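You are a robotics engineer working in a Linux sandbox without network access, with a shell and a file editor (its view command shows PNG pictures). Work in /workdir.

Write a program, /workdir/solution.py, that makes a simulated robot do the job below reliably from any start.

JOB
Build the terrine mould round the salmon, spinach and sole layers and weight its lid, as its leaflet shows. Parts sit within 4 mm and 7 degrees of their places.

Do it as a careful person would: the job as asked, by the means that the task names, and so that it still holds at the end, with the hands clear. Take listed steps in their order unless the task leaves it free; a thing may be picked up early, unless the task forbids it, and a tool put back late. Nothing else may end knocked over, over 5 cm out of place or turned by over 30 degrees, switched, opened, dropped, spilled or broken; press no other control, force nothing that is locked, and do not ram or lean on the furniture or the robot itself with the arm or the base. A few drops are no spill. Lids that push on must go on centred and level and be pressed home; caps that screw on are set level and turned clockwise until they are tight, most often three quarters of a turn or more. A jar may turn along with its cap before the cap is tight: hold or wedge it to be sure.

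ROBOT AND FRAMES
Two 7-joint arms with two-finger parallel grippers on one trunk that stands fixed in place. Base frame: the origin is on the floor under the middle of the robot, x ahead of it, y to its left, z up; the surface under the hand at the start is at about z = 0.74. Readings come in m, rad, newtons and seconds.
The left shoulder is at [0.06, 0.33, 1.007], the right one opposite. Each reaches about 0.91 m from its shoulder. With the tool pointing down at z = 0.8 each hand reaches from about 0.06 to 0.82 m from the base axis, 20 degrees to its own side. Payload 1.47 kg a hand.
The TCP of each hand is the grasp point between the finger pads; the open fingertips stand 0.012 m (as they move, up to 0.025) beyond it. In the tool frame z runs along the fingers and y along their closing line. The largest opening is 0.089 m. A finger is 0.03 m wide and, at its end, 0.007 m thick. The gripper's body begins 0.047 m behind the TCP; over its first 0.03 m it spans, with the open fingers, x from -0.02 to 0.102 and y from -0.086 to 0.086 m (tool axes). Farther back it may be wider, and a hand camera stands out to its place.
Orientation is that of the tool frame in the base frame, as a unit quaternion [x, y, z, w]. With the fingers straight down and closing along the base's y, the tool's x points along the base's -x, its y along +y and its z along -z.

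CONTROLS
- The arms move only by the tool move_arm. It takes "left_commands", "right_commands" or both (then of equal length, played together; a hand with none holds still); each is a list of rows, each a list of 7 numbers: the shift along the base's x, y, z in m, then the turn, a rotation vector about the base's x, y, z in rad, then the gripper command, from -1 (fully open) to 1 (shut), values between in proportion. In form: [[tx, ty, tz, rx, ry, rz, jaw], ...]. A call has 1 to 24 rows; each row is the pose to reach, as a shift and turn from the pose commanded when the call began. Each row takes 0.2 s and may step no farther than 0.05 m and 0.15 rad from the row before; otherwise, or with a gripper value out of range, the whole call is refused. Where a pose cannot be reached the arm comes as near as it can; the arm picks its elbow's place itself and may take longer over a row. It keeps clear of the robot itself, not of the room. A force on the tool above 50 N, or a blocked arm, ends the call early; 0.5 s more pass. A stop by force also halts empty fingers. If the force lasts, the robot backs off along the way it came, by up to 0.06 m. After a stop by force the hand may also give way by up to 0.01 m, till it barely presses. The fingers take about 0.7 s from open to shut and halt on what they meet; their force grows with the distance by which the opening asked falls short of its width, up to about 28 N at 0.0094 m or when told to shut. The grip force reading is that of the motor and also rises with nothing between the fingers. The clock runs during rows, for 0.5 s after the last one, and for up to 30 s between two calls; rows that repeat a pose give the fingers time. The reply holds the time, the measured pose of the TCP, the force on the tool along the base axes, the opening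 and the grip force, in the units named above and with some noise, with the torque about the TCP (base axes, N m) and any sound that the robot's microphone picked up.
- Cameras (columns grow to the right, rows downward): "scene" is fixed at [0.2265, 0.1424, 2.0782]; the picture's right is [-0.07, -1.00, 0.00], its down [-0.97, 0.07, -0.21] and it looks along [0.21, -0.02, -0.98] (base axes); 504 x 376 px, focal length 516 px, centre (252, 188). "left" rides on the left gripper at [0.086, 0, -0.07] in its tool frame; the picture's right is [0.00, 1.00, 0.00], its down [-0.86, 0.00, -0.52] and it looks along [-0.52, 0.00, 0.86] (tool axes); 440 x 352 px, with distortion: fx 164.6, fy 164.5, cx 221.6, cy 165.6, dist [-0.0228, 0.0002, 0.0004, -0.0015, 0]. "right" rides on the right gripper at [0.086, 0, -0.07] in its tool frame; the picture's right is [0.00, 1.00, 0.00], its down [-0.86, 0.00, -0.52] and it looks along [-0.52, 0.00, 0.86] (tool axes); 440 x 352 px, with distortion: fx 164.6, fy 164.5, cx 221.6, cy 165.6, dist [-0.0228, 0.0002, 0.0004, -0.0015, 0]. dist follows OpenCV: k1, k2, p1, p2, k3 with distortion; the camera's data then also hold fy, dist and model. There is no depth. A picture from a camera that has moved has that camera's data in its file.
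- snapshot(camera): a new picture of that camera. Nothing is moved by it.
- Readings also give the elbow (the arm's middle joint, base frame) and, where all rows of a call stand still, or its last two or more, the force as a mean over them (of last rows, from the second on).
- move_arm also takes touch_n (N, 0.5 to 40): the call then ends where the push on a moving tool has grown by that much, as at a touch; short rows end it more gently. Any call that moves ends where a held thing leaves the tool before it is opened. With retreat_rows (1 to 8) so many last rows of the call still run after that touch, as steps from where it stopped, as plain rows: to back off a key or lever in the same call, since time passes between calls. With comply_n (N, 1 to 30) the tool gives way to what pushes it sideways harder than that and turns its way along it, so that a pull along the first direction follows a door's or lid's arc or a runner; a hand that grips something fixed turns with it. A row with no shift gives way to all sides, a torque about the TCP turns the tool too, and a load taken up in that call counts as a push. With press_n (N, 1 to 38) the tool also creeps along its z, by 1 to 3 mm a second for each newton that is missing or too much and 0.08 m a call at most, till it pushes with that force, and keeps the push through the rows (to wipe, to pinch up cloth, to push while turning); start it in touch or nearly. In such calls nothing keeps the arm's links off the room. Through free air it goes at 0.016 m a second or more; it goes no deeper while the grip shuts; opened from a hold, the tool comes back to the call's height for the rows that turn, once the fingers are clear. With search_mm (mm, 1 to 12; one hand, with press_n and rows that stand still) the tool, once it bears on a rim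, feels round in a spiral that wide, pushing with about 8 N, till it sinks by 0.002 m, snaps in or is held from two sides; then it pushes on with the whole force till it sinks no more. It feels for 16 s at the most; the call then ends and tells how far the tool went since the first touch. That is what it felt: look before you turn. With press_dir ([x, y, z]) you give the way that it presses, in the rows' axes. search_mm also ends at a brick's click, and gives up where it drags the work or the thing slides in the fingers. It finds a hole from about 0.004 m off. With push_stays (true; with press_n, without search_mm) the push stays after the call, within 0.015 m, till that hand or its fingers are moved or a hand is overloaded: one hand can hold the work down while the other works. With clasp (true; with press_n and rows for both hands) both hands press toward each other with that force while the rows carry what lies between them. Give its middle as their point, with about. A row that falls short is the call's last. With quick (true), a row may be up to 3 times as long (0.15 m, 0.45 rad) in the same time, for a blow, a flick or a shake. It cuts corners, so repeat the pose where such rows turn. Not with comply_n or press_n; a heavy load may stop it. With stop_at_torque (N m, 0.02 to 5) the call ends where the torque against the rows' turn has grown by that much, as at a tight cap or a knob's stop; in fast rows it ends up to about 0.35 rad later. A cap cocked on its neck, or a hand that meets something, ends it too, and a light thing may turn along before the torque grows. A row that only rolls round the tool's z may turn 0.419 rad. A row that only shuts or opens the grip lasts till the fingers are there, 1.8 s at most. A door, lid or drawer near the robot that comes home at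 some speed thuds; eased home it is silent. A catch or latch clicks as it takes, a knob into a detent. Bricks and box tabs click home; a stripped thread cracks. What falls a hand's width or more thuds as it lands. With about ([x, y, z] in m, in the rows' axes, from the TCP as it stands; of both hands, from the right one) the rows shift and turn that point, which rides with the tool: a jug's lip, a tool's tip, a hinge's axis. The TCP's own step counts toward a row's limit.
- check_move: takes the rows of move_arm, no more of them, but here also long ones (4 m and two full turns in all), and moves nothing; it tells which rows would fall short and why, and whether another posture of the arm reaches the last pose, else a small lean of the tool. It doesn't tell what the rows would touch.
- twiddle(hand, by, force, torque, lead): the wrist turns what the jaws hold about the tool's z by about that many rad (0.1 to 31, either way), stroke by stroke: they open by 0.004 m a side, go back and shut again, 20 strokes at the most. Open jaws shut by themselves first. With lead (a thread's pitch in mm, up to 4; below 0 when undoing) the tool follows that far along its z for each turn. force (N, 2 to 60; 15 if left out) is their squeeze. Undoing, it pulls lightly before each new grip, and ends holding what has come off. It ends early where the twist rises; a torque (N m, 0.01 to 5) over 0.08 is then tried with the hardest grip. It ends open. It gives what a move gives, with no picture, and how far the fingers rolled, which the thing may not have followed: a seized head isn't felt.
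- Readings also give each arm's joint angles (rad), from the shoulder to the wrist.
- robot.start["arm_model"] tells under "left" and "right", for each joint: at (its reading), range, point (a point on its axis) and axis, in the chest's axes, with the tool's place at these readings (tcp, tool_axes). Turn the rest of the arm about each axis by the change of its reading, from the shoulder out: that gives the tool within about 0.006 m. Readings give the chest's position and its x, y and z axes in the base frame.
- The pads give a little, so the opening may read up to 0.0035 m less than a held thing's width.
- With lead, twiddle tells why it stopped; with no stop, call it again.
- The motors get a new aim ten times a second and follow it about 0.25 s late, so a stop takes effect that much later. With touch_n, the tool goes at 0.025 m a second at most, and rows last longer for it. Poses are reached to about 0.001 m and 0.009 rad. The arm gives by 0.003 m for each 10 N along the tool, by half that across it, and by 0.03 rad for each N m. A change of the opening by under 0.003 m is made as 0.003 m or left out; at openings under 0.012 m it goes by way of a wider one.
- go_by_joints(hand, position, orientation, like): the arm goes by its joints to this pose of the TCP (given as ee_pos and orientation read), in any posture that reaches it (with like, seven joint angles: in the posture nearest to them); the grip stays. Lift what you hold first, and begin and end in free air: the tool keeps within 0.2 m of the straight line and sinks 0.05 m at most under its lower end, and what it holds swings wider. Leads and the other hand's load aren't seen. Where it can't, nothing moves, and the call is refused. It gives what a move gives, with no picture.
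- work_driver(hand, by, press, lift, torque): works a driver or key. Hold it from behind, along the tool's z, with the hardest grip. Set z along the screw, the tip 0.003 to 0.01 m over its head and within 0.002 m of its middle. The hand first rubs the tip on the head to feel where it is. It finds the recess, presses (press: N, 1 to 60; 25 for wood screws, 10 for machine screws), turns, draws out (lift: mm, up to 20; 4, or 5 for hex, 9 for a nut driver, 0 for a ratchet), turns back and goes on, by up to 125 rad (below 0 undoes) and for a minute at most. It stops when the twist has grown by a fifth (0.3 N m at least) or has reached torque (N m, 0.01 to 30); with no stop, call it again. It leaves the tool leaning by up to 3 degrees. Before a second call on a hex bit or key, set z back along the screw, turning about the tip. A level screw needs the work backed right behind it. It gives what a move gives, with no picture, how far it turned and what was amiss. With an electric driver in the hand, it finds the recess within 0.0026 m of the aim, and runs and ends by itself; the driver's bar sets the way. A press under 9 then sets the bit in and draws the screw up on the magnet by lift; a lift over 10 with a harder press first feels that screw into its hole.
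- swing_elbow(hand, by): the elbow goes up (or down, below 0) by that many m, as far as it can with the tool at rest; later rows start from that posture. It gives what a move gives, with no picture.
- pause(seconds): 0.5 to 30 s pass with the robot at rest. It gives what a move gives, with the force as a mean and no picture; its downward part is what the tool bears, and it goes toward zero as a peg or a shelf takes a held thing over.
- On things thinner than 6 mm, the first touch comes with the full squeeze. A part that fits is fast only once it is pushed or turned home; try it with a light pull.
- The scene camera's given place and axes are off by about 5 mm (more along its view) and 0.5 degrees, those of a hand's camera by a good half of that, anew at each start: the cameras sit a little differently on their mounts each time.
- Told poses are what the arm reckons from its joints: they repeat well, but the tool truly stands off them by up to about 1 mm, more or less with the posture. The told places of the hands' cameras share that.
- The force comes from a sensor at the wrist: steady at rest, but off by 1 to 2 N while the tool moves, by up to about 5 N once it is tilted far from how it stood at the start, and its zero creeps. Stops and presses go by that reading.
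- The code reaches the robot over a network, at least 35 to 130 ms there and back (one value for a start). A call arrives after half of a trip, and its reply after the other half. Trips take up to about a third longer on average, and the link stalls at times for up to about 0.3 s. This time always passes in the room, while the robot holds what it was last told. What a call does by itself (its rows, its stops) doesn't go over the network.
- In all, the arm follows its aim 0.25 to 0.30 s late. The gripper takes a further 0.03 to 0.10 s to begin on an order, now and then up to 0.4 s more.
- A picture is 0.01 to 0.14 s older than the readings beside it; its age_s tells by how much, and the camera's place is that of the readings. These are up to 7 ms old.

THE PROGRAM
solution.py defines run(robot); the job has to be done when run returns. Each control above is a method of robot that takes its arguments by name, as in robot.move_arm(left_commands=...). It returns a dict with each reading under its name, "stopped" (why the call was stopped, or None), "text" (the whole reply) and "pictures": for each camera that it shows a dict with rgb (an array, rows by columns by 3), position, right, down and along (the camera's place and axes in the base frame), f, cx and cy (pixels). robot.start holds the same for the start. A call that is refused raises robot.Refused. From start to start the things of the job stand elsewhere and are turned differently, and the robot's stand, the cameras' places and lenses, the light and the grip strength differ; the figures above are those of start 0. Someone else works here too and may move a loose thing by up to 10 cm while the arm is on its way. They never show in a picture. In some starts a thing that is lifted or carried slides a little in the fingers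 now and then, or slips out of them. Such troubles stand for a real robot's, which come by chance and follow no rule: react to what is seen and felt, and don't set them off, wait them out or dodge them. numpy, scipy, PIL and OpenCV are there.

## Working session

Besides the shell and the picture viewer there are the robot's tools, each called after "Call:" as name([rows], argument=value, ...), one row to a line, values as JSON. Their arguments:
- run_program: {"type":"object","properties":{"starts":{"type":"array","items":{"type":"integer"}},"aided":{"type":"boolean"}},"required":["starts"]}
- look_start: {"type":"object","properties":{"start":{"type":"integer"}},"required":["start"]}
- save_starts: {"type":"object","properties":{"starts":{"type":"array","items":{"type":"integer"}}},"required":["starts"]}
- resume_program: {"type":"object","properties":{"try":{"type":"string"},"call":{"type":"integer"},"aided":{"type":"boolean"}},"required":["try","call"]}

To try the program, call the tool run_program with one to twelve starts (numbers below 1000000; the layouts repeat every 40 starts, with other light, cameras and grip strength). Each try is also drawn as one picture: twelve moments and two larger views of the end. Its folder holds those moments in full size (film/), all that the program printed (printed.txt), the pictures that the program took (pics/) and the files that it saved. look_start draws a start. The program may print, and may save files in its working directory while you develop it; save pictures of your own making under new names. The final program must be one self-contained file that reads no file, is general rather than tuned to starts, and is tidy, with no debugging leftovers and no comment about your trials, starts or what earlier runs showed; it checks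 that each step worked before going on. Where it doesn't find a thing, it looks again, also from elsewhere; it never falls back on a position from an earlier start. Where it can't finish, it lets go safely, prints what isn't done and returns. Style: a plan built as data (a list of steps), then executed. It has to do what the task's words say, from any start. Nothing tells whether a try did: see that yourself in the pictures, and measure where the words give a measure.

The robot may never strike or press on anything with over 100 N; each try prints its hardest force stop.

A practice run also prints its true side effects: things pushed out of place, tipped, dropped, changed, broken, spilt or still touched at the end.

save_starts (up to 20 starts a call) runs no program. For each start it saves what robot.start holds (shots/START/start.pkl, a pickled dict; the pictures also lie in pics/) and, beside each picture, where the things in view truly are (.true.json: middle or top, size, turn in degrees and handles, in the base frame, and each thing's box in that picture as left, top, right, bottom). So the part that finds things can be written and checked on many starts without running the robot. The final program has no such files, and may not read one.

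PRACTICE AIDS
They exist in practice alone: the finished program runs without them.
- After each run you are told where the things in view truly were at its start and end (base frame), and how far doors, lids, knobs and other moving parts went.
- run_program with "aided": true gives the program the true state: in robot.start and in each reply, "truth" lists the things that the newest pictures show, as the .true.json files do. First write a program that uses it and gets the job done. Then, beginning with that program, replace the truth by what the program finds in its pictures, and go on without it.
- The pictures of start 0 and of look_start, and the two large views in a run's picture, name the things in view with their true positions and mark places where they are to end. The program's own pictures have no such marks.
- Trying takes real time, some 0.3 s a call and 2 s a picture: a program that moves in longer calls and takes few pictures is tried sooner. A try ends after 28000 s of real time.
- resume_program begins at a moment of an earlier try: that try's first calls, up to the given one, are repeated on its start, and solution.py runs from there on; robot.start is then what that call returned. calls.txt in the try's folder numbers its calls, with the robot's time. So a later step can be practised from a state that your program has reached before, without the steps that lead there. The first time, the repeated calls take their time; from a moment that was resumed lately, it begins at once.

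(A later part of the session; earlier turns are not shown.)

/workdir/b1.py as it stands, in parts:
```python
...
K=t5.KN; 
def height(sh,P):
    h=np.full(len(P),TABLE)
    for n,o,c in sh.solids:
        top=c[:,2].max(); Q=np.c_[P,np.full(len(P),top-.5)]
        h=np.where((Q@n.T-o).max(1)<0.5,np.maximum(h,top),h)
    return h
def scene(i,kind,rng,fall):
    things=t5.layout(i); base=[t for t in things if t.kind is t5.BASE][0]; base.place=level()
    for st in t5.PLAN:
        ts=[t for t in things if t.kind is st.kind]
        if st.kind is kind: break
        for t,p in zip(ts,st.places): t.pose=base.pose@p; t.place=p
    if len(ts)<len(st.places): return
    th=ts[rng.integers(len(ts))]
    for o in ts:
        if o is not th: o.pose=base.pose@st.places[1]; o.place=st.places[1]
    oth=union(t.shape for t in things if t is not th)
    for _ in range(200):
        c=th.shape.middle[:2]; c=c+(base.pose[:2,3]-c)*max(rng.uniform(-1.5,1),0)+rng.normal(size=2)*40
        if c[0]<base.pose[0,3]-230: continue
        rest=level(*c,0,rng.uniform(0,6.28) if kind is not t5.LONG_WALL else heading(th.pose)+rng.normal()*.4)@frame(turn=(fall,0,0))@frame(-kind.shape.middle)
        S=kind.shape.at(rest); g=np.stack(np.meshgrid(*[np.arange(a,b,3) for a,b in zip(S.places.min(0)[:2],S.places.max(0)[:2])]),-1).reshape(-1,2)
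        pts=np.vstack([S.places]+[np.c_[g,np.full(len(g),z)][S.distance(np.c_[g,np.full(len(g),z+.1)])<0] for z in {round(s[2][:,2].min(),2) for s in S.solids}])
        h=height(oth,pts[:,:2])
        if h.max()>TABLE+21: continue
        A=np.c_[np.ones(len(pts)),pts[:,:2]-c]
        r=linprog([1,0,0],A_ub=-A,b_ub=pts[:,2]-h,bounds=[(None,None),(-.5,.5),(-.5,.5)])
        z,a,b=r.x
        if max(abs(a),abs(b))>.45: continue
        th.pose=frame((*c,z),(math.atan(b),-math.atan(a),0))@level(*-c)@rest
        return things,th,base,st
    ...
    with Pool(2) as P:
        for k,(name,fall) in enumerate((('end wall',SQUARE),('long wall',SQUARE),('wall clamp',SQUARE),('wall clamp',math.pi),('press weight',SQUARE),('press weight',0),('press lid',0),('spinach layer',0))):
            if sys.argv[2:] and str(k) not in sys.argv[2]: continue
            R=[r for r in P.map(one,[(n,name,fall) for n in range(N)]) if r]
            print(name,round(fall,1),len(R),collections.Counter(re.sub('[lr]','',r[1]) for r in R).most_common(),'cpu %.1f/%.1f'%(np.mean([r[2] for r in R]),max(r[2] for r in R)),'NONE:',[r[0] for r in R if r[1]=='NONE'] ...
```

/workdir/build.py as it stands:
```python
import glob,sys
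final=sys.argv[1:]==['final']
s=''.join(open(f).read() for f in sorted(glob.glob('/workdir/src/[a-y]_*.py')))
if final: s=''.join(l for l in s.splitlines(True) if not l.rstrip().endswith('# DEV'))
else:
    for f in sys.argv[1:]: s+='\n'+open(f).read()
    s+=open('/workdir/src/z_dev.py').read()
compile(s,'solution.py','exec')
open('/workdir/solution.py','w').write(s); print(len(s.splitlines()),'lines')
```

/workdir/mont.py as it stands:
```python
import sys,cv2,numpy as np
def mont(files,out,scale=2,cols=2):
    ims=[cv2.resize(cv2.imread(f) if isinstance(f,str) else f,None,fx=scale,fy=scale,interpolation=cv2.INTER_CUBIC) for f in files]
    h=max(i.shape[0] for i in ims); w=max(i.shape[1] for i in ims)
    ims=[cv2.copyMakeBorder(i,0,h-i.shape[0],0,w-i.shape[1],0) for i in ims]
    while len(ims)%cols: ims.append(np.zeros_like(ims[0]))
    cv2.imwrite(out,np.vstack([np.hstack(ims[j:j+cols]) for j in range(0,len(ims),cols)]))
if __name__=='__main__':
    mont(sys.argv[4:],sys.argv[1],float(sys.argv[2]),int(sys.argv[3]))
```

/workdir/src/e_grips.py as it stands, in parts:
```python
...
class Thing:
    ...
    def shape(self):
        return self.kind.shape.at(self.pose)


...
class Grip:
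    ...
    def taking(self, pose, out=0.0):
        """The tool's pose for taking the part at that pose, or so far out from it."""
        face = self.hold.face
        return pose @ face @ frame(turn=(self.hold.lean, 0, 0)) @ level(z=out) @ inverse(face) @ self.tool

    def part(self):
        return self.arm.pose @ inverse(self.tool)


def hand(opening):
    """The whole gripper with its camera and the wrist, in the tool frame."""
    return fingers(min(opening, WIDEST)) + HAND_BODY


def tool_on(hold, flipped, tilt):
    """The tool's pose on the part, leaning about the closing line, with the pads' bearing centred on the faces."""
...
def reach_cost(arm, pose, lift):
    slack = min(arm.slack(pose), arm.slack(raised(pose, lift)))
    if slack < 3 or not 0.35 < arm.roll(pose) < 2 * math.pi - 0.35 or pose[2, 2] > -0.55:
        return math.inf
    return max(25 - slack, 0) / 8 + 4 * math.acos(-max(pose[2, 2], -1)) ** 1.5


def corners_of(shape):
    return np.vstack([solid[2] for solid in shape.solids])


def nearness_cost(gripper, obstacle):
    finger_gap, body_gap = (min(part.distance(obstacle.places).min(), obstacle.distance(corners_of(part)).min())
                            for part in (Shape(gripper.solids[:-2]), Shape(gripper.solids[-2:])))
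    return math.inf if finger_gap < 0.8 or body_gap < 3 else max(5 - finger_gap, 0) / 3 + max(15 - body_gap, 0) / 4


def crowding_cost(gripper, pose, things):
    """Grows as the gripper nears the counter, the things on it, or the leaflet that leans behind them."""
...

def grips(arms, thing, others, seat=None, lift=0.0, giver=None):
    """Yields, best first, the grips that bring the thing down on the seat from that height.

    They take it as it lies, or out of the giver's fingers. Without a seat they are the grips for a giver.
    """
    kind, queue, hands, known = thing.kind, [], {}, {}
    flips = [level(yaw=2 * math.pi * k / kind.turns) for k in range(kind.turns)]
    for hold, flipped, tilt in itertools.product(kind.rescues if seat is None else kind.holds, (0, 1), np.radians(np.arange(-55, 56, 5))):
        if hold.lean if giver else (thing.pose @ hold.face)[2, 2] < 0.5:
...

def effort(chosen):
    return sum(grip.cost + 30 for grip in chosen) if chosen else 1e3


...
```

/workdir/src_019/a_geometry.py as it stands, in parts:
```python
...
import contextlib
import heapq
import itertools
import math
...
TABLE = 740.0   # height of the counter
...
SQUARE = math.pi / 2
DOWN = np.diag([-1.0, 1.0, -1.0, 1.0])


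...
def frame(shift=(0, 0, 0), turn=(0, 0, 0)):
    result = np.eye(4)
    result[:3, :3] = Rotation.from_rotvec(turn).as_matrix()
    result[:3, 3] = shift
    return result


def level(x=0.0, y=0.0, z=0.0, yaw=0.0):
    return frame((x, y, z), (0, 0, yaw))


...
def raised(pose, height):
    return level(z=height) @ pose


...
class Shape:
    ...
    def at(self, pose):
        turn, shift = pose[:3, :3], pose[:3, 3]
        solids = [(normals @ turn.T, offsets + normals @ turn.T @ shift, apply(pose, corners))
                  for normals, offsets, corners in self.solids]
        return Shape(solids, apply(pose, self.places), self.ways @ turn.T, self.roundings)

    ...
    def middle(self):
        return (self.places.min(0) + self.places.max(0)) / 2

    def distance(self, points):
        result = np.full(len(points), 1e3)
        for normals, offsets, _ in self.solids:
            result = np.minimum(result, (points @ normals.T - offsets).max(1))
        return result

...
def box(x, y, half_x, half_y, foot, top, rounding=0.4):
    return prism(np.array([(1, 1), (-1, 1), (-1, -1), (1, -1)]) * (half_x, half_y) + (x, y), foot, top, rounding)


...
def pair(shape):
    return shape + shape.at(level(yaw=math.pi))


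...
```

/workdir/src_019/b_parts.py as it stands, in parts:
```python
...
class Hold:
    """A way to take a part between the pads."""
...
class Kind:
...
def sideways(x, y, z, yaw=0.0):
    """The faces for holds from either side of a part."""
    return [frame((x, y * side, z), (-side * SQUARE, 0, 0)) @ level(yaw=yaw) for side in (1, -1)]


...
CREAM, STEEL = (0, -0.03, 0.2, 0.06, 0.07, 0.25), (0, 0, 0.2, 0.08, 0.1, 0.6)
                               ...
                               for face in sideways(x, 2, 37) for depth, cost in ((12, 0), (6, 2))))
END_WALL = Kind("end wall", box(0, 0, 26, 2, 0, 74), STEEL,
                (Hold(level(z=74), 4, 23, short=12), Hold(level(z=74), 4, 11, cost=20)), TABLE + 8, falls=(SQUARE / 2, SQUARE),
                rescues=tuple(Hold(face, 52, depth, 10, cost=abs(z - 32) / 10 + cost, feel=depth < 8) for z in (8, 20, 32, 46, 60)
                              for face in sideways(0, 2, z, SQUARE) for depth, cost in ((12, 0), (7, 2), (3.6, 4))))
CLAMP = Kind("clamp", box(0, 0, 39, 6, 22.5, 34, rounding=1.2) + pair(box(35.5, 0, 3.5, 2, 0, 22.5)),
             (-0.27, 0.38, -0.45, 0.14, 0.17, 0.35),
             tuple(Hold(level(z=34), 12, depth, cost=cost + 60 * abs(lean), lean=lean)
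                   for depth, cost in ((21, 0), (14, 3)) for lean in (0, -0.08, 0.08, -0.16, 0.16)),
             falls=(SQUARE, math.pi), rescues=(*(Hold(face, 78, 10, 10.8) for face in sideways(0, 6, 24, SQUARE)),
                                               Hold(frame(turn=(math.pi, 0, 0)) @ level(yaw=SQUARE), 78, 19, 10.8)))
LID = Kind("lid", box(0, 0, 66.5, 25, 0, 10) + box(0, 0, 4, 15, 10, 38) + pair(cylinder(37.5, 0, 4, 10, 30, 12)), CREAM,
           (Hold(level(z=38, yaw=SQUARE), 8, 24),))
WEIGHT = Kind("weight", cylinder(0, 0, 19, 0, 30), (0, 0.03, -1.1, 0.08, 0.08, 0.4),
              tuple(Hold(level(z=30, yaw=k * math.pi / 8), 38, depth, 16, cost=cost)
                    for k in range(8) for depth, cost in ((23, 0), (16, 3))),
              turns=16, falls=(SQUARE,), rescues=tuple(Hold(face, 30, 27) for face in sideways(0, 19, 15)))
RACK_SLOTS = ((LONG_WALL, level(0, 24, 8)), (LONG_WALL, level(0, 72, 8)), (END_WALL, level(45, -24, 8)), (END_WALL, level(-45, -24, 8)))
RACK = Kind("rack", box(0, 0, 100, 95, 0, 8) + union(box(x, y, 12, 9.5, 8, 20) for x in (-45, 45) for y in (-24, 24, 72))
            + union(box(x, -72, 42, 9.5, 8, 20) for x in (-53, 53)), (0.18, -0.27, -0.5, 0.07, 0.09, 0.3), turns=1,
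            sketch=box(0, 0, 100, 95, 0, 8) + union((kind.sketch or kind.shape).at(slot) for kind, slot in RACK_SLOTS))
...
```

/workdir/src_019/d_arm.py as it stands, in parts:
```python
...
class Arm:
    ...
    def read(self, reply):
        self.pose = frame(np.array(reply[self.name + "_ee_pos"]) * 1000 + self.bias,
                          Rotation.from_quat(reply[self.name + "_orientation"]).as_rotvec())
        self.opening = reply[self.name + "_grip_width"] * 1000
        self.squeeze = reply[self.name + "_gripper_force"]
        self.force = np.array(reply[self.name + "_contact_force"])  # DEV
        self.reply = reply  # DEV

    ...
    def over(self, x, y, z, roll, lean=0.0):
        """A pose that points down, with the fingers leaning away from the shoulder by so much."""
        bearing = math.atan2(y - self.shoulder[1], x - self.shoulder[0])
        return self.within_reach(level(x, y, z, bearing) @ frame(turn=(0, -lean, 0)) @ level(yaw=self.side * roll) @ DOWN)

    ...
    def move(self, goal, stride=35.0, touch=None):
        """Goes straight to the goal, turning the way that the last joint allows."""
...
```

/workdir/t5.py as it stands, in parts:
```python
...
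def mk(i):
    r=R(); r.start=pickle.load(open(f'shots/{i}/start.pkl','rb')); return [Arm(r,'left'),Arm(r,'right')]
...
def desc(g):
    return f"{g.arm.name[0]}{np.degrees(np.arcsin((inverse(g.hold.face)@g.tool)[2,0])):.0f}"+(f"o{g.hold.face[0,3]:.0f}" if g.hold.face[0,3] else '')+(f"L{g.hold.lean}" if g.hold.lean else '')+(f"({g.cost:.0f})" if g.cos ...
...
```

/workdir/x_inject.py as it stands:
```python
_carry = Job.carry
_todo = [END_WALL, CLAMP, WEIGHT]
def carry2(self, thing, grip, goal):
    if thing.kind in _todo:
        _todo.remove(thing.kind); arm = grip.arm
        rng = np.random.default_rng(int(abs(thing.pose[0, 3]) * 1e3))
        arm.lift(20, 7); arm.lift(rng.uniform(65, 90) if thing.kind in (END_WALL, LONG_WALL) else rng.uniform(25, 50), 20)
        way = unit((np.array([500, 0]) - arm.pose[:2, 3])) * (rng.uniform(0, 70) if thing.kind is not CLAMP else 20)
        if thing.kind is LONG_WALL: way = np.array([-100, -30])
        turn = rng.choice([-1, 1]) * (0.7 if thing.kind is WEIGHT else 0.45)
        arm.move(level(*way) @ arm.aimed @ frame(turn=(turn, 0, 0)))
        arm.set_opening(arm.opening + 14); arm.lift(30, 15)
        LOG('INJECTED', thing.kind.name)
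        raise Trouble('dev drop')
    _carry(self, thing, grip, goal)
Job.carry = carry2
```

```bash
cd /workdir && python3 - <<'E'
def sub(p,a,b):
    s=open(p).read(); assert s.count(a)==1,(p,a,s.count(a)); open(p,'w').write(s.replace(a,b))
B='src/b_parts.py'
s=open(B).read()
a=s.index('END_WALL = Kind'); b=s.index('LID = Kind')
s=s[:a]+'''END_WALL = Kind("end wall", box(0, 0, 26, 2, 0, 74), STEEL,
                (Hold(level(z=74), 4, 23, short=12), Hold(level(z=74), 4, 11, cost=20),
                 *(Hold(level(x, z=74), 4, 15, cost=22, short=16) for x in (-14, 14))),
                TABLE + 8, falls=(SQUARE / 2, SQUARE),
                rescues=tuple(Hold(face, width, depth, 9, cost=cost + more, feel=depth < 8)
                              for width, cost, place in [(52, abs(z - 37) / 12, (0, 2, z, SQUARE)) for z in (-2, 8, 22, 37, 52, 66, 76)]
                              + [(74, abs(x) / 7, (x, 2, 37)) for x in (-28, -20, 20, 28)]
                              for face in sideways(*place) for depth, more in ((12, 0), (7, 2), (3.6, 5))))
CLAMP = Kind("clamp", box(0, 0, 39, 6, 22.5, 34, rounding=1.2) + pair(box(35.5, 0, 3.5, 2, 0, 22.5)),
             (-0.27, 0.38, -0.45, 0.14, 0.17, 0.35),
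             (*(Hold(level(z=34), 12, depth, cost=cost + 60 * abs(lean), lean=lean)
                for depth, cost in ((21, 0), (14, 3)) for lean in (0, -0.08, 0.08, -0.16, 0.16)),
              *(Hold(level(x, z=34), 12, 10, cost=12) for x in (-20, 20))),
             falls=(SQUARE, math.pi),
             rescues=(*(Hold(face, 78, 10, 10.8) for face in sideways(0, 6, 24, SQUARE)),
                      *(Hold(face, 11.5, 10, 12, cost=3) for x in (-14, 14) for face in sideways(x, 6, 28.25)),
                      Hold(UPSIDE_DOWN @ level(yaw=SQUARE), 78, 19, 10.8),
                      *(Hold(level(x, z=22.5) @ UPSIDE_DOWN, 12, 9.5, 12, cost=3) for x in (-14, 14))))
'''+s[b:]
s=s.replace("rescues=tuple(Hold(face, 30, 27) for face in sideways(0, 19, 15)))","""rescues=tuple(Hold(face, width, 27, 14) for width, yaw in ((30, 0), (38, SQUARE))
                                                       for face in sideways(0, 19, 15, yaw)))""")
open(B,'w').write(s)
sub('src/a_geometry.py',"DOWN = np.diag([-1.0, 1.0, -1.0, 1.0])\n","DOWN = np.diag([-1.0, 1.0, -1.0, 1.0])\n")
s=open(B).read().replace('UPSIDE_DOWN','DOWN'); open(B,'w').write(s)
E
sed -i 's/range(N)\]) if r\]/(range(N) if not sys.argv[3:] else map(int,sys.argv[3:]))]) if r]/' b1.py
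export OMP_NUM_THREADS=1; (python3 b1.py 0 0 7 34 1 2; python3 b1.py 0 2 2 7 8 9 13 17 19 28 29 34 38; python3 b1.py 0 3 14 17 19; python3 b1.py 0 4 5 7 9 21 24 36)
```

```text
end wall 1.6 4 [('74d12>4d23', 1), ('74d4>4d15', 1), ('52d4>4d23', 1), ('52d7>4d23', 1)] cpu 8.0/9.6 NONE: []
wall clamp 1.6 11 [('NONE', 7), ('12d10>12d10', 3), ('78d10>12d10', 1)] cpu 6.7/11.8 NONE: [8, 9, 13, 17, 29, 34, 38]
wall clamp 3.1 3 [('12d10>12d10', 3)] cpu 6.2/8.6 NONE: []
press weight 1.6 6 [('NONE', 4), ('38d27>38d23', 2)] cpu 50.2/121.7 NONE: [5, 9, 21, 24]
```

```bash
cd /workdir && cat > b2.py <<'E'
from b1 import *
name,fall=(('end wall',SQUARE),('long wall',SQUARE),('wall clamp',SQUARE),('wall clamp',math.pi),('press weight',SQUARE))[int(sys.argv[1])]
ims=[]
for n in map(int,sys.argv[2:]):
    things,th,base,st=scene(n%40,K[name],np.random.default_rng(n),fall); oth=[t for t in things if t is not th]; arms=t5.mk(n%40)
    for a in arms:
        G=list(itertools.islice(t5.grips([a],th,oth),6))
        print(n,th.shape.middle.round(),a.name,[t5.desc(g)+'w%d'%g.hold.width for g in G], 'takers',[t5.desc(x) for g in G[:1] for x in itertools.islice(t5.grips([b for b in arms if b is not a],th,oth,base.pose@st.places[0],36,g),1)])
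    im=np.full((400,400,3),255,np.uint8); c=th.shape.middle[:2]
    for t in things:
        for _,_,cs in t.shape.solids:
            cv2.polylines(im,[cv2.convexHull(((c-cs[:,:2])[:,::-1]*1.4+200).round().astype(np.int32))],True,(0,0,255) if t is th else (0,0,0))
    cv2.putText(im,str(n),(5,20),0,.7,(255,0,0),2); ims.append(im)
mont(ims,'v/a.png',1,4)
E
export OMP_NUM_THREADS=1; python3 b2.py 2 8 9 13 17 29 34 38; cp v/a.png v/b.png; python3 b2.py 4 5 9 21 24; python3 -c "
from mont import *; mont(['v/b.png','v/a.png'],'v/a.png',1,1)"
```

```text
8 [703. 117. 747.] left [] takers []
8 [703. 117. 747.] right [] takers []
9 [644. 175. 747.] left [] takers []
9 [644. 175. 747.] right [] takers []
13 [493.  52. 747.] left ['l-10(6)w78', 'l-15(7)w78', 'l-20(9)w78', 'l-25(11)w78', 'l-30(13)w78', 'l45(20)w78'] takers []
13 [493.  52. 747.] right ['r-10(6)w78', 'r-15(7)w78', 'r-20(9)w78', 'r-25(11)w78', 'r-30(13)w78', 'r45(20)w78'] takers []
17 [676. 286. 747.] left [] takers []
17 [676. 286. 747.] right [] takers []
29 [605.  28. 747.] left ['l0(13)w78', 'l-5(16)w78', 'l-10(18)w78', 'l-15(21)w78', 'l-20(24)w78', 'l-25(27)w78'] takers []
29 [605.  28. 747.] right ['r0(13)w78', 'r-5(16)w78', 'r-10(18)w78', 'r30(19)w78', 'r-15(21)w78', 'r35(21)w78'] takers []
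34 [596. 124. 747.] left ['l-10(6)w78', 'l-15(7)w78', 'l-20(7)w78', 'l-25(9)w78', 'l-30(12)w78', 'l-35(16)w78'] takers []
34 [596. 124. 747.] right ['r-10(7)w78'] takers []
38 [635. 133. 747.] left ['l0(6)w78', 'l-5(8)w78', 'l5(8)w78', 'l-10(9)w78', 'l-15(11)w78', 'l10(11)w78'] takers []
38 [635. 133. 747.] right ['r-20(12)w78', 'r-15(13)w78', 'r-25(14)w78', 'r20(15)w78', 'r25(15)w78', 'r30(16)w78'] takers []
5 [ 527. -122.  768.] left [] takers []
5 [ 527. -122.  768.] right [] takers []
9 [670.  49. 759.] left ['l-5(17)w38', 'l-10(20)w38', 'l-15(24)w38'] takers []
9 [670.  49. 759.] right [] takers []
21 [755. 177. 763.] left ['l-25(10)w38', 'l-20(11)w38', 'l-30(13)w38', 'l25(20)w38', 'l30(20)w38', 'l35(20)w38'] takers []
21 [755. 177. 763.] right [] takers []
24 [734.  -6. 759.] left [] takers []
24 [734.  -6. 759.] right [] takers []
```

View /workdir/v/a.png

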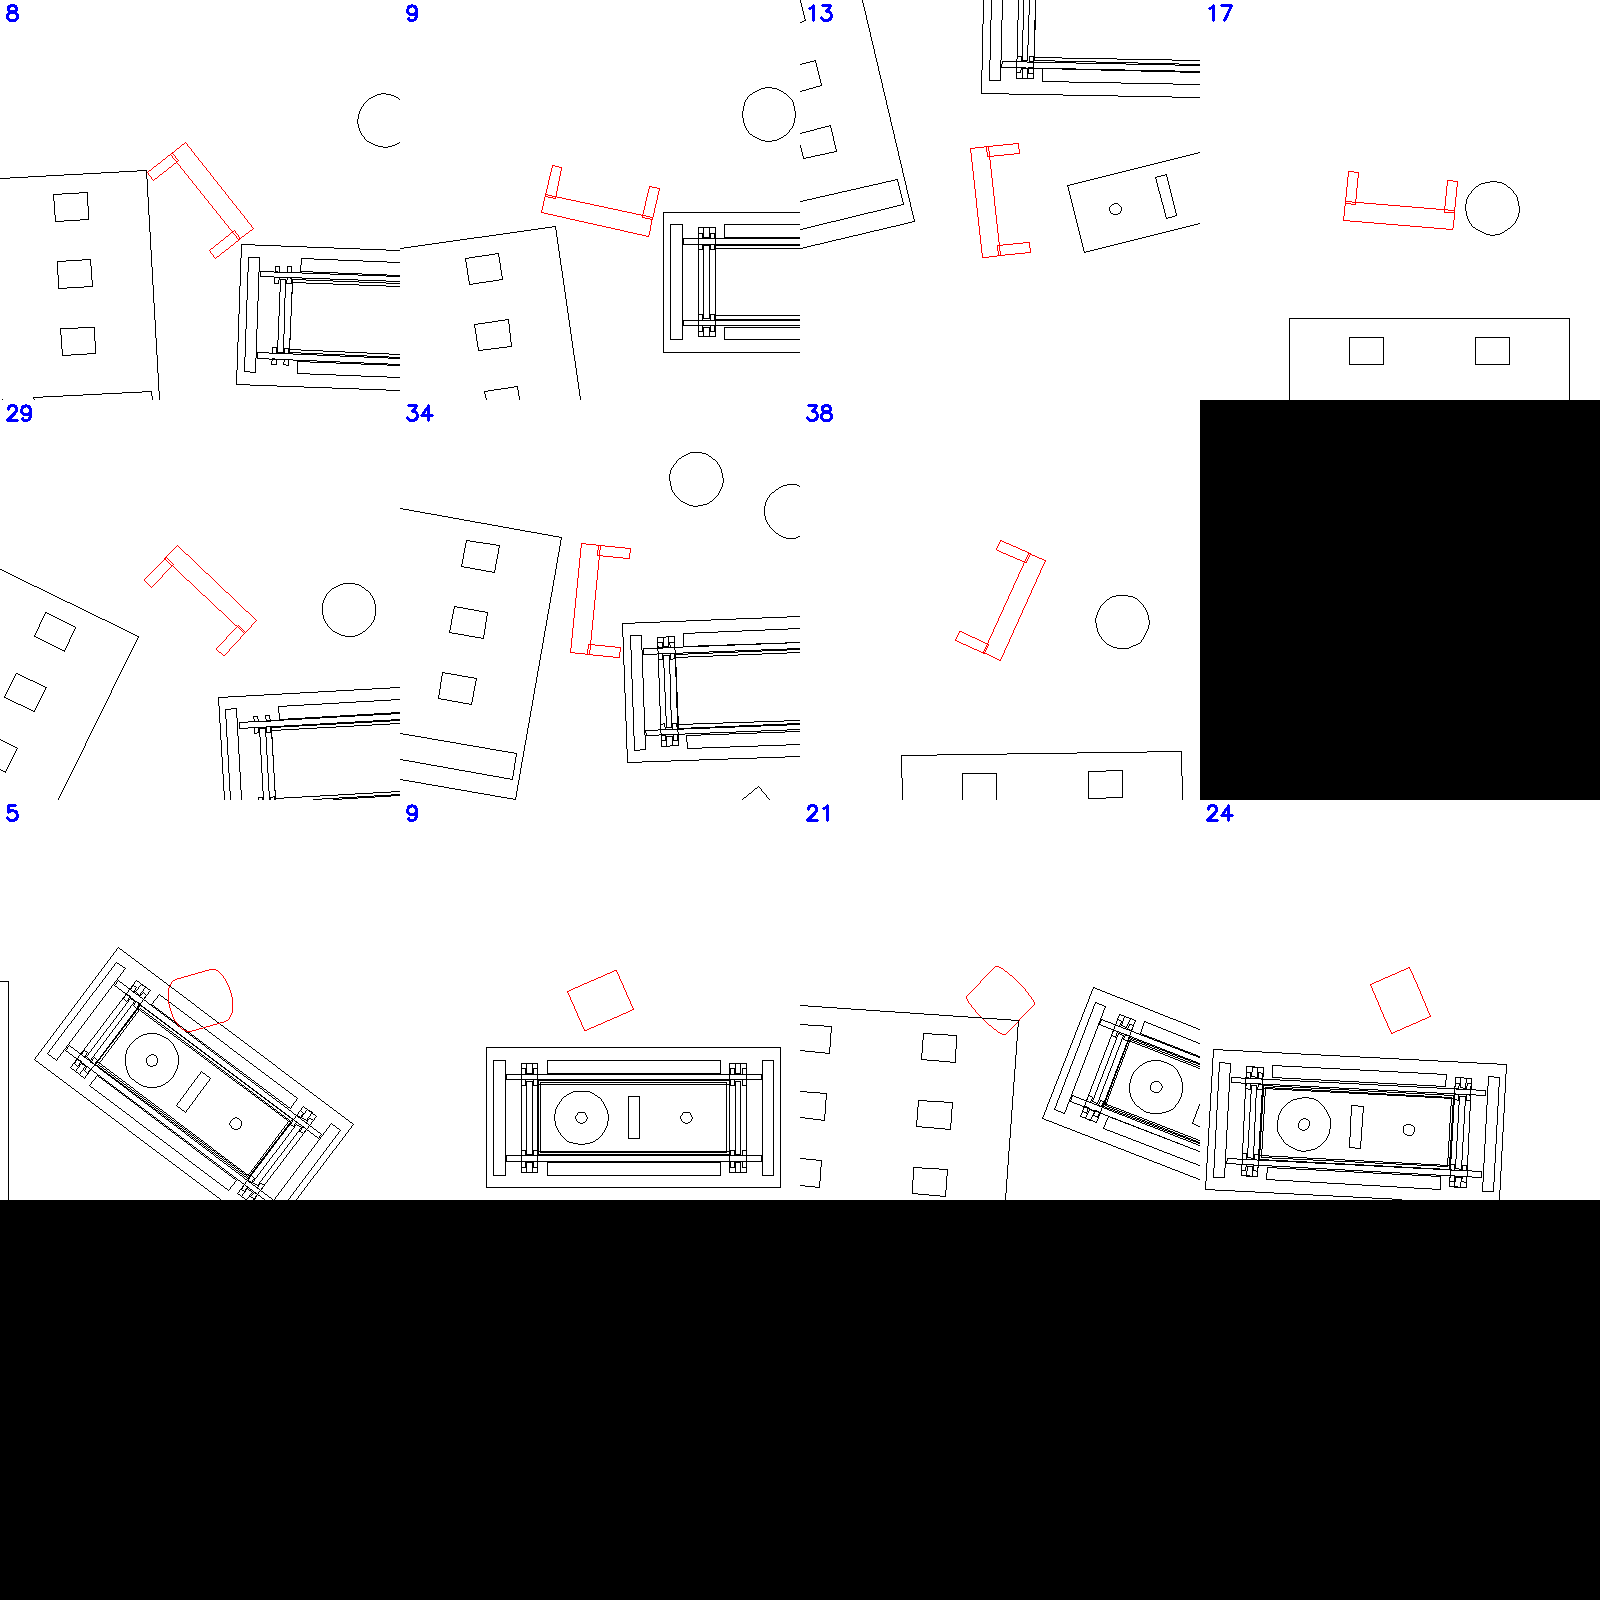

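```bash
cd /workdir && python3 - <<'E'
def sub(p,a,b):
    s=open(p).read(); assert s.count(a)==1,(p,a,s.count(a)); open(p,'w').write(s.replace(a,b))
G='src/e_grips.py'
s=open(G).read()
a=s.index('def grips('); b=s.index('def effort(')
s=s[:a]+'''def grips(arms, thing, others, seat=None, lift=0.0, handed=False):
    """Yields, best first, the grips that bring the thing down on the seat from that height.

    They take it as it lies, unless it is handed to them. Without a seat they are the grips for handing it over.
    """
    kind, queue, known, used = thing.kind, [], {}, set()
    flips = [level(yaw=2 * math.pi * k / kind.turns) for k in range(kind.turns)]
    for hold, flipped, tilt in itertools.product(kind.rescues if seat is None else kind.holds, (0, 1), np.radians(np.arange(-55, 56, 5))):
        if hold.lean if handed else (thing.pose @ hold.face)[2, 2] < 0.5:
            continue
        tool = tool_on(hold, flipped, tilt)
        for arm in arms:
            cost = hold.cost + (0 if handed else reach_cost(arm, Grip(0, arm, hold, tool).taking(thing.pose), 50))
            for flip in (flips[:1] if seat is None else flips) if cost < math.inf else ():
                more = 20 * abs(tilt) if seat is None else reach_cost(arm, seat @ flip @ tool, lift)
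                queue.append((cost + more, len(queue), False, Grip(cost + more, arm, hold, tool, flip)))

    def crowding(opening, pose):
        key = (opening, pose.round(2).tobytes())
        return known[key] if key in known else known.setdefault(key, crowding_cost(hand(opening), pose, others))

    heapq.heapify(queue)
    while queue and queue[0][0] < math.inf:
        _, number, checked, grip = heapq.heappop(queue)
        if id(grip.tool) in used:
            continue
        if checked:
            used.add(id(grip.tool))
            yield grip
        elif grip.coming.distance(kind.shape.places).min() > 2:
            hold = grip.hold
            grip.cost += 0 if handed else crowding(hold.width + hold.room, grip.taking(thing.pose))
            if seat is not None and grip.cost < math.inf:
                grip.cost += crowding(hold.width + 12, raised(seat @ grip.flip, hold.short) @ grip.tool)
            heapq.heappush(queue, (grip.cost, number, True, grip))


def hand_overs(one, other, thing, others, seat, lift):
    """Yields grips for the one hand to take the thing and for the other to bring it to the seat."""
    takers = []
    for giver in itertools.islice(grips([one], thing, others), 60):
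        takers = takers or list(itertools.islice(grips([other], thing, others, seat, lift, handed=True), 250))
        for taker in takers:
            nearness = nearness_cost(taker.coming, giver.coming)
            if nearness < math.inf:
                yield [giver, replace(taker, cost=taker.cost + nearness)]
                break


def choose_grips(arms, thing, others, seat, lift):
    """The grip that takes the thing to the seat; else a giver's and a taker's; else none."""
    for grip in grips(arms, thing, others, seat, lift):
        return [grip]
    pairs = [pair for one, other in itertools.permutations(arms)
             for pair in itertools.islice(hand_overs(one, other, thing, others, seat, lift), 6)]
    return min(pairs, key=effort, default=[])


'''+s[b:]
s=s.replace('''    def part(self):
''','''    @functools.cached_property
    def coming(self):
        """The open hand, in the part's frame."""
        return hand(self.hold.width + self.hold.room).at(self.tool)

    def part(self):
''').replace('def hand(opening):','@functools.cache\ndef hand(opening):')
s=s.replace("pairs = [pair for one","pairs = [both for one").replace("for pair in itertools.islice(hand_overs","for both in itertools.islice(hand_overs")
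open(G,'w').write(s)
sub('src/a_geometry.py','import heapq\n','import functools\nimport heapq\n')
sub('src/b_parts.py',"""rescues=tuple(Hold(face, width, 27, 14) for width, yaw in ((30, 0), (38, SQUARE))
                                                       for face in sideways(0, 19, 15, yaw)))""","""
              rescues=tuple(Hold(face, width, depth, 14, cost=cost) for width, yaw, depth, cost in
                            ((30, 0, 27, 0), (38, SQUARE, 27, 0), (30, 0, 14, 3)) for face in sideways(0, 19, 15, yaw)))""")
s=open('src/b_parts.py').read().replace('falls=(SQUARE,), \n','falls=(SQUARE,),\n'); open('src/b_parts.py','w').write(s)
E
export OMP_NUM_THREADS=1; (python3 b1.py 0 0 7 34 1 2; python3 b1.py 0 2 2 7 8 9 13 17 19 28 29 34 38; python3 b1.py 0 3 14 17 19; python3 b1.py 0 4 5 7 9 21 24 36)
```

```text
end wall 1.6 4 [('74d12>4d23', 1), ('52d7>4d11', 1), ('52d4>4d23', 1), ('52d7>4d23', 1)] cpu 6.7/12.3 NONE: []
wall clamp 1.6 11 [('NONE', 6), ('12d10>12d10', 3), ('78d10>12d21', 2)] cpu 4.8/9.9 NONE: [8, 9, 13, 17, 29, 34]
wall clamp 3.1 3 [('12d10>12d10', 3)] cpu 2.6/3.8 NONE: []
press weight 1.6 6 [('30d14>38d23', 3), ('38d27>38d23', 2), ('NONE', 1)] cpu 5.2/7.5 NONE: [9]
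```

```bash
cd /workdir && cat > b3.py <<'E'
from b1 import *
from t5 import *
for n in (17,29,13):
    things,th,base,st=scene(n%40,t5.CLAMP,np.random.default_rng(n),SQUARE); oth=[t for t in things if t is not th]; arms=t5.mk(n%40)
    print(n,th.pose[:3,:3])
    for h in t5.CLAMP.rescues:
        if (th.pose@h.face)[2,2]<.5: continue
        for fl in (0,1):
            g=Grip(0,arms[0],h,tool_on(h,fl,0)); p=g.taking(th.pose)
            print(h.width,h.face[:3,3],fl,'self %.1f'%g.coming.distance(t5.CLAMP.shape.places).min(),'reach',[round(reach_cost(a,p,50),1) for a in arms],'crowd',crowding_cost(hand(h.width+h.room),p,oth),corners_of(hand(h.width+h.room).at(p))[:,2].min())
E
python3 b3.py
```

```text
17 [[-0.09  0.17 -0.98]
 [-1.   -0.02  0.09]
 [-0.    0.98  0.18]]
78 [ 0.  6. 24.] 0 self 5.4 reach [inf, inf] crowd inf 743.6311994046481
78 [ 0.  6. 24.] 1 self 5.4 reach [0.3, inf] crowd inf 743.6311994046481
11.5 [-14.     6.    28.25] 0 self 3.0 reach [0.3, inf] crowd inf 739.7515166389677
11.5 [-14.     6.    28.25] 1 self 3.0 reach [0.3, inf] crowd inf 739.7515166389677
11.5 [14.    6.   28.25] 0 self 3.0 reach [0.3, inf] crowd inf 739.7471087515587
11.5 [14.    6.   28.25] 1 self 3.0 reach [0.3, inf] crowd inf 739.7471087515587
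29 [[ 0.69 -0.13  0.71]
 [ 0.73  0.12 -0.68]
 [-0.    0.98  0.18]]
78 [ 0.  6. 24.] 0 self 5.4 reach [0.3, 0.3] crowd 12.3143742411983 743.6299065318657
78 [ 0.  6. 24.] 1 self 5.4 reach [inf, 0.3] crowd inf 743.6299065318657
11.5 [-14.     6.    28.25] 0 self 3.0 reach [0.3, inf] crowd inf 739.7457484624056
11.5 [-14.     6.    28.25] 1 self 3.0 reach [0.3, 0.3] crowd inf 739.7457484624056
11.5 [14.    6.   28.25] 0 self 3.0 reach [0.3, inf] crowd inf 739.7444139952775
11.5 [14.    6.   28.25] 1 self 3.0 reach [0.3, 0.3] crowd inf 739.7444139952775
13 [[-0.99  0.02 -0.11]
 [-0.11 -0.17  0.98]
 [ 0.    0.98  0.18]]
78 [ 0.  6. 24.] 0 self 5.4 reach [0.3, 0.3] crowd inf 743.6291711777282
78 [ 0.  6. 24.] 1 self 5.4 reach [0.3, 0.3] crowd inf 743.6291711777282
11.5 [-14.     6.    28.25] 0 self 3.0 reach [0.3, 0.3] crowd inf 739.7459299780087
11.5 [-14.     6.    28.25] 1 self 3.0 reach [0.3, 0.3] crowd inf 739.7459299780087
11.5 [14.    6.   28.25] 0 self 3.0 reach [0.3, 0.3] crowd inf 739.7513765293062
11.5 [14.    6.   28.25] 1 self 3.0 reach [0.3, 0.3] crowd inf 739.7513765293062
```

```bash
cd /workdir && sed -i 's/Hold(face, 11.5, 10, 12, cost=3)/Hold(face, 11.5, 8, 12, cost=3)/; s/Hold(level(x, z=22.5) @ DOWN, 12, 9.5, 12, cost=3)/Hold(level(x, z=22.5) @ DOWN, 12, 8, 12, cost=3)/' src/b_parts.py && sed -i 's/@frame(-kind.shape.middle)/@frame(-kind.shape.middle if kind is not t5.CLAMP else (0,0,-26.5))/' b1.py; export OMP_NUM_THREADS=1; time timeout 570 python3 b1.py 60 0234
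```

```text
end wall 1.6 60 [('52d7>4d23', 19), ('52d12>4d23', 18), ('52d4>4d23', 15), ('74d12>4d23', 2), ('52d7>4d11', 2), ('52d12>4d11', 1), ('52d4>4d11', 1), ('74d7>4d15', 1), ('74d4>4d23', 1)] cpu 5.3/14.5 NONE: []
wall clamp 1.6 60 [('78d10>12d21', 42), ('12d8>12d10', 9), ('NONE', 5), ('78d10>12d14', 4)] cpu 4.9/18.3 NONE: [8, 20, 53, 55, 59]
wall clamp 3.1 60 [('78d19>12d21', 51), ('12d8>12d10', 7), ('NONE', 1), ('12d8>12d14', 1)] cpu 2.0/5.0 NONE: [49]
real	9m30.015s
user	0m0.514s
sys	0m0.076s
```

```bash
cd /workdir && python3 - <<'E'
s=open('x_inject.py').read()
s=s.replace("arm.move(level(*way) @ arm.aimed @ frame(turn=(turn, 0, 0)))","arm.move(level(*way, 25 * (thing.kind is WEIGHT)) @ arm.aimed @ frame(turn=(turn, -0.75 * (thing.kind is WEIGHT), 0)))")
open('x_inject.py','w').write(s)
E
python3 build.py x_inject.py
```

```text
1302 lines
```

Call:
run_program(starts=[28,35,36,37,39,0])

```text
start 28: the program ran to its end; ended at 1983 s after 754 calls; force stops 0; side effects: none; picture: runs/021_start28/film.png
truly, at the start (base frame, m): mould base middle [0.518, 0.02, 0.749], turned -91.0 degrees; long wall middle [0.49, 0.249, 0.785], turned -89.0 degrees; end wall middle [0.442, 0.293, 0.785], turned -89.0 degrees; wall clamp middle [0.628, 0.277, 0.757], turned -78.0 degrees; long wall middle [0.538, 0.249, 0.785], turned -89.0 degrees; end wall middle [0.443, 0.203, 0.785], turned -89.0 degrees; wall clamp middle [0.341, 0.227, 0.757], turned 173.0 degrees; salmon layer middle [0.467, -0.211, 0.752], turned -81.0 degrees; spinach layer middle [0.544, -0.199, 0.752], turned -81.0 degrees; sole layer middle [0.39, -0.222, 0.752], turned -81.0 degrees; press lid middle [0.382, 0.007, 0.759], turned -122.0 degrees; press weight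 middle [0.691, 0.064, 0.755], turned 73.0 degrees; press weight middle [0.674, -0.021, 0.755], turned -36.0 degrees; draining rack middle [0.466, 0.248, 0.75], turned -89.0 degrees; fillet tray middle [0.467, -0.211, 0.744], turned -81.0 degrees; wire rack middle [0.406, 0.54, 0.755], turned -90.0 degrees
truly, at the end (base frame, m): mould base middle [0.518, 0.02, 0.749], turned -91.0 degrees; long wall middle [0.489, 0.021, 0.785], turned 89.0 degrees; end wall middle [0.517, -0.054, 0.785], turned -1.0 degrees; wall clamp middle [0.517, -0.054, 0.817], turned 89.0 degrees; long wall middle [0.547, 0.02, 0.785], turned -91.0 degrees; end wall middle [0.52, 0.095, 0.785], turned 179.0 degrees; sole layer middle [0.518, 0.02, 0.8], turned -89.0 degrees; press lid middle [0.382, 0.007, 0.759], turned -122.0 degrees; press weight middle [0.691, 0.064, 0.755], turned 73.0 degrees; press weight middle [0.674, -0.021, 0.755], turned -36.0 degrees; wire rack middle [0.406, 0.54, 0.755], turned -90.0 degrees; drip plate middle [0.566, 0.545, 0.757], turned -90.0 degrees; spirit burner middle [0.456, 0.687, 0.758], turned -90.0 degrees; draining rack middle [0.466, 0.248, 0.75], turned -89.0 degrees; fillet tray middle [0.467, -0.211, 0.744], turned -81.0 degrees; press ram middle [0.561, -0.678, 0.789], turned -90.0 degrees
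Once more: dev drop
Once more: the end wall has slid to the fingertips
Once more: the end wall sticks
Once more: the clamp is not where it was
Once more: dev drop
Once more: the clamp is not where it was
Once more: the clamp was not found
Once more: the clamp is not where it was
Once more: the clamp was not found
Once more: the clamp was not found
Once more: the clamp was not found
Once more: the clamp was not found
Stopped, as the clamp does not get to its place. Not done: clamp, lid, weight

start 35: the program ran to its end; ended at 2034 s after 708 calls; force stops 0; side effects: mould clamp on the floor; picture: runs/021_start35/film.png
truly, at the start (base frame, m): mould base middle [0.499, -0.14, 0.749], turned -88.0 degrees; long wall middle [0.491, 0.103, 0.785], turned -87.0 degrees; end wall middle [0.441, 0.145, 0.785], turned -87.0 degrees; wall clamp middle [0.409, 0.238, 0.757], turned 106.0 degrees; long wall middle [0.539, 0.105, 0.785], turned -87.0 degrees; end wall middle [0.446, 0.055, 0.785], turned -87.0 degrees; wall clamp middle [0.349, 0.053, 0.761], turned 130.0 degrees; salmon layer middle [0.532, -0.377, 0.752], turned -88.0 degrees; spinach layer middle [0.61, -0.374, 0.752], turned -88.0 degrees; sole layer middle [0.454, -0.38, 0.752], turned -88.0 degrees; press lid middle [0.366, -0.189, 0.759], turned -76.0 degrees; press weight middle [0.7, -0.176, 0.755], turned 170.0 degrees; press weight middle [0.59, -0.043, 0.755], turned -84.0 degrees; draining rack middle [0.467, 0.101, 0.75], turned -87.0 degrees; wire rack middle [0.406, 0.39, 0.755], turned -90.0 degrees; drip plate middle [0.566, 0.395, 0.757], turned -90.0 degrees
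truly, at the end (base frame, m): mould base middle [0.499, -0.14, 0.749], turned -88.0 degrees; long wall middle [0.47, -0.142, 0.785], turned 92.0 degrees; end wall middle [0.501, -0.215, 0.785], turned -179.0 degrees; wall clamp middle [0.409, 0.238, 0.757], turned 106.0 degrees; long wall middle [0.528, -0.14, 0.785], turned -88.0 degrees; end wall middle [0.498, -0.067, 0.785], turned -178.0 degrees; sole layer middle [0.5, -0.141, 0.8], turned -88.0 degrees; press lid middle [0.366, -0.189, 0.759], turned -76.0 degrees; press weight middle [0.7, -0.176, 0.755], turned 170.0 degrees; press weight middle [0.59, -0.043, 0.755], turned -84.0 degrees; wood chip cup middle [0.374, 0.537, 0.75], turned -90.0 degrees; wire rack middle [0.406, 0.39, 0.755], turned -90.0 degrees; spirit burner middle [0.456, 0.537, 0.758], turned -90.0 degrees; fillet tray middle [0.532, -0.377, 0.744], turned -88.0 degrees; drip plate middle [0.566, 0.395, 0.757], turned -90.0 degrees; sardine tray middle [0.411, 0.673, 0.744], turned -90.0 degrees
Once more: dev drop
Once more: the end wall has slid to the fingertips
Once more: dev drop
Once more: the clamp was not found
Once more: the clamp was not found
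Once more: the clamp was not found
Once more: the clamp was not found
Once more: the clamp was not found
Once more: the clamp was not found
Once more: the clamp was not found
Once more: the clamp was not found
Once more: the clamp was not found
Stopped, as the clamp does not get to its place. Not done: clamp, lid, weight

start 36: the program ran to its end; ended at 1475 s after 596 calls; force stops 0; side effects: mould end on the floor; picture: runs/021_start36/film.png
truly, at the start (base frame, m): mould base middle [0.609, -0.024, 0.749], turned -92.0 degrees; long wall middle [0.648, 0.24, 0.785], turned -92.0 degrees; end wall middle [0.602, 0.287, 0.785], turned -92.0 degrees; wall clamp middle [0.466, 0.104, 0.757], turned -29.0 degrees; long wall middle [0.696, 0.239, 0.785], turned -92.0 degrees; end wall middle [0.599, 0.197, 0.785], turned -92.0 degrees; wall clamp middle [0.463, 0.245, 0.757], turned -164.0 degrees; salmon layer middle [0.654, -0.258, 0.752], turned -85.0 degrees; spinach layer middle [0.731, -0.251, 0.752], turned -85.0 degrees; sole layer middle [0.576, -0.265, 0.752], turned -85.0 degrees; press lid middle [0.481, -0.037, 0.759], turned 91.0 degrees; press weight middle [0.809, 0.152, 0.755], turned 13.0 degrees; press weight middle [0.706, -0.113, 0.755], turned -114.0 degrees; draining rack middle [0.624, 0.241, 0.75], turned -92.0 degrees; press ram middle [0.661, -0.728, 0.789], turned -90.0 degrees
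truly, at the end (base frame, m): mould base middle [0.609, -0.024, 0.749], turned -92.0 degrees; long wall middle [0.579, -0.022, 0.785], turned 88.0 degrees; end wall middle [0.612, 0.05, 0.785], turned 177.0 degrees; wall clamp middle [0.48, 0.067, 0.757], turned 146.0 degrees; long wall middle [0.638, -0.025, 0.785], turned -92.0 degrees; wall clamp middle [0.463, 0.245, 0.757], turned -164.0 degrees; sole layer middle [0.609, -0.023, 0.8], turned -91.0 degrees; press lid middle [0.481, -0.038, 0.759], turned 91.0 degrees; press weight middle [0.809, 0.152, 0.755], turned 13.0 degrees; press weight middle [0.706, -0.113, 0.755], turned -114.0 degrees; wire rack middle [0.476, 0.509, 0.755], turned -91.0 degrees; wood chip cup middle [0.474, 0.637, 0.75], turned -90.0 degrees; spirit burner middle [0.556, 0.637, 0.758], turned -90.0 degrees; drip plate middle [0.666, 0.495, 0.757], turned -90.0 degrees; sardine middle [0.483, 0.773, 0.752], turned -90.0 degrees; draining rack middle [0.624, 0.241, 0.75], turned -92.0 degrees
Once more: the right arm was stopped: stopped in row 6 (right hand): the held thing left the tool; the commanded pose is now the measured one
Once more: dev drop
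Once more: the end wall is not where it was
Once more: the end wall is not where it was
Once more: the end wall is not in the fingers
Once more: the end wall is not where it was
Once more: the end wall is not where it was
Once more: the fingers met something beside the end wall
Once more: the end wall is not in the fingers
Once more: the fingers met something beside the end wall
Stopped, as the end wall does not get to its place. Not done: end wall, clamp, lid, weight

start 37: the program ran to its end; ended at 1943 s after 651 calls; force stops 0; side effects: mould clamp on the floor; picture: runs/021_start37/film.png
truly, at the start (base frame, m): mould base middle [0.649, 0.039, 0.749], turned -88.0 degrees; long wall middle [0.62, 0.265, 0.785], turned -90.0 degrees; end wall middle [0.572, 0.31, 0.785], turned -90.0 degrees; wall clamp middle [0.438, 0.149, 0.757], turned 168.0 degrees; long wall middle [0.668, 0.265, 0.785], turned -90.0 degrees; end wall middle [0.572, 0.22, 0.785], turned -90.0 degrees; wall clamp middle [0.741, 0.166, 0.757], turned 163.0 degrees; salmon layer middle [0.566, -0.208, 0.752], turned -81.0 degrees; spinach layer middle [0.643, -0.196, 0.752], turned -81.0 degrees; sole layer middle [0.489, -0.22, 0.752], turned -81.0 degrees; press lid middle [0.53, 0.027, 0.759], turned 110.0 degrees; press weight middle [0.77, -0.103, 0.755], turned -95.0 degrees; press weight middle [0.773, 0.02, 0.755], turned -29.0 degrees; fillet tray middle [0.566, -0.208, 0.744], turned -81.0 degrees; draining rack middle [0.596, 0.265, 0.75], turned -90.0 degrees
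truly, at the end (base frame, m): 
Once more: dev drop
Once more: the end wall is not in the fingers
Once more: the clamp is not where it was
Once more: the clamp was not found
Once more: the clamp was not found
Once more: the clamp was not found
Once more: the clamp was not found
Once more: the clamp was not found
Once more: the clamp was not found
Once more: the clamp was not found
Once more: the clamp was not found
Once more: the clamp was not found
Stopped, as the clamp does not get to its place. Not done: clamp, lid, weight

start 39: the program ran to its end; ended at 1106 s after 613 calls; force stops 0; side effects: none; picture: runs/021_start39/film.png
truly, at the start (base frame, m): mould base middle [0.652, -0.136, 0.749], turned -94.0 degrees; long wall middle [0.671, 0.134, 0.785], turned -83.0 degrees; end wall middle [0.618, 0.172, 0.785], turned -83.0 degrees; wall clamp middle [0.461, 0.179, 0.757], turned 68.0 degrees; long wall middle [0.719, 0.14, 0.785], turned -83.0 degrees; end wall middle [0.63, 0.083, 0.785], turned -83.0 degrees; wall clamp middle [0.517, 0.012, 0.757], turned -4.0 degrees; salmon layer middle [0.619, -0.352, 0.752], turned -91.0 degrees; spinach layer middle [0.697, -0.354, 0.752], turned -91.0 degrees; sole layer middle [0.541, -0.35, 0.752], turned -91.0 degrees; press lid middle [0.485, -0.159, 0.759], turned -3.0 degrees; press weight middle [0.763, -0.047, 0.755], turned -130.0 degrees; press weight middle [0.507, -0.072, 0.755], turned -162.0 degrees; draining rack middle [0.648, 0.13, 0.75], turned -83.0 degrees; fillet tray middle [0.619, -0.352, 0.744], turned -91.0 degrees; wire rack middle [0.506, 0.39, 0.755], turned -90.0 degrees
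truly, at the end (base frame, m): mould base middle [0.652, -0.136, 0.749], turned -94.0 degrees; long wall middle [0.681, -0.138, 0.785], turned -94.0 degrees; wall clamp middle [0.658, -0.062, 0.817], turned 86.0 degrees; long wall middle [0.623, -0.133, 0.785], turned 86.0 degrees; end wall middle [0.647, -0.209, 0.785], turned 175.0 degrees; wall clamp middle [0.646, -0.21, 0.817], turned 86.0 degrees; press lid middle [0.651, -0.135, 0.827], turned -94.0 degrees; press weight middle [0.654, -0.097, 0.833], turned -44.0 degrees; press weight middle [0.649, -0.172, 0.833], turned 160.0 degrees; wood chip cup middle [0.474, 0.537, 0.75], turned -90.0 degrees; wire rack middle [0.506, 0.39, 0.755], turned -90.0 degrees; spirit burner middle [0.556, 0.537, 0.758], turned -90.0 degrees; sardine middle [0.483, 0.673, 0.752], turned -90.0 degrees; sardine tray middle [0.511, 0.673, 0.744], turned -90.0 degrees; sardine middle [0.539, 0.673, 0.752], turned -90.0 degrees; fillet tray middle [0.619, -0.352, 0.744], turned -91.0 degrees
Once more: the spinach layer is not where it was
Once more: dev drop
Once more: dev drop
Once more: the right arm was stopped: stopped in row 4 (right hand): the held thing left the tool; the commanded pose is now the measured one
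The mould is built.

start 0: the program ran to its end; ended at 1347 s after 676 calls; force stops 0; side effects: none; picture: runs/021_start0/film.png
truly, at the start (base frame, m): mould base middle [0.581, 0.084, 0.749], turned -94.0 degrees; long wall middle [0.608, 0.348, 0.785], turned -102.0 degrees; end wall middle [0.57, 0.402, 0.785], turned -102.0 degrees; wall clamp middle [0.429, 0.221, 0.757], turned -28.0 degrees; long wall middle [0.655, 0.339, 0.785], turned -102.0 degrees; end wall middle [0.552, 0.314, 0.785], turned -102.0 degrees; wall clamp middle [0.493, 0.288, 0.761], turned 179.0 degrees; salmon layer middle [0.553, -0.154, 0.752], turned -82.0 degrees; spinach layer middle [0.63, -0.143, 0.752], turned -82.0 degrees; sole layer middle [0.476, -0.166, 0.752], turned -82.0 degrees; press lid middle [0.445, 0.064, 0.759], turned -83.0 degrees; press weight middle [0.689, 0.167, 0.755], turned -133.0 degrees; press weight middle [0.702, 0.099, 0.755], turned 13.0 degrees; draining rack middle [0.585, 0.353, 0.75], turned -102.0 degrees; fillet tray middle [0.553, -0.154, 0.744], turned -82.0 degrees; wire rack middle [0.456, 0.59, 0.755], turned -90.0 degrees
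truly, at the end (base frame, m): mould base middle [0.581, 0.084, 0.749], turned -94.0 degrees; long wall middle [0.552, 0.085, 0.785], turned 86.0 degrees; end wall middle [0.585, 0.158, 0.785], turned 176.0 degrees; wall clamp middle [0.577, 0.009, 0.817], turned -94.0 degrees; long wall middle [0.61, 0.082, 0.785], turned -94.0 degrees; end wall middle [0.576, 0.009, 0.785], turned 176.0 degrees; wall clamp middle [0.586, 0.158, 0.817], turned 86.0 degrees; press lid middle [0.581, 0.084, 0.827], turned -93.0 degrees; press weight middle [0.579, 0.046, 0.833], turned -84.0 degrees; press weight middle [0.583, 0.121, 0.833], turned -18.0 degrees; wire rack middle [0.456, 0.59, 0.755], turned -90.0 degrees; draining rack middle [0.585, 0.353, 0.75], turned -102.0 degrees; drip plate middle [0.616, 0.595, 0.757], turned -90.0 degrees; wood chip cup middle [0.424, 0.737, 0.75], turned -90.0 degrees; press ram middle [0.611, -0.628, 0.789], turned -90.0 degrees; spirit burner middle [0.506, 0.737, 0.758], turned -90.0 degrees
Once more: dev drop
Once more: the fingers met something beside the end wall
Once more: the fingers met something beside the end wall
Once more: dev drop
Once more: dev drop
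The mould is built.
```

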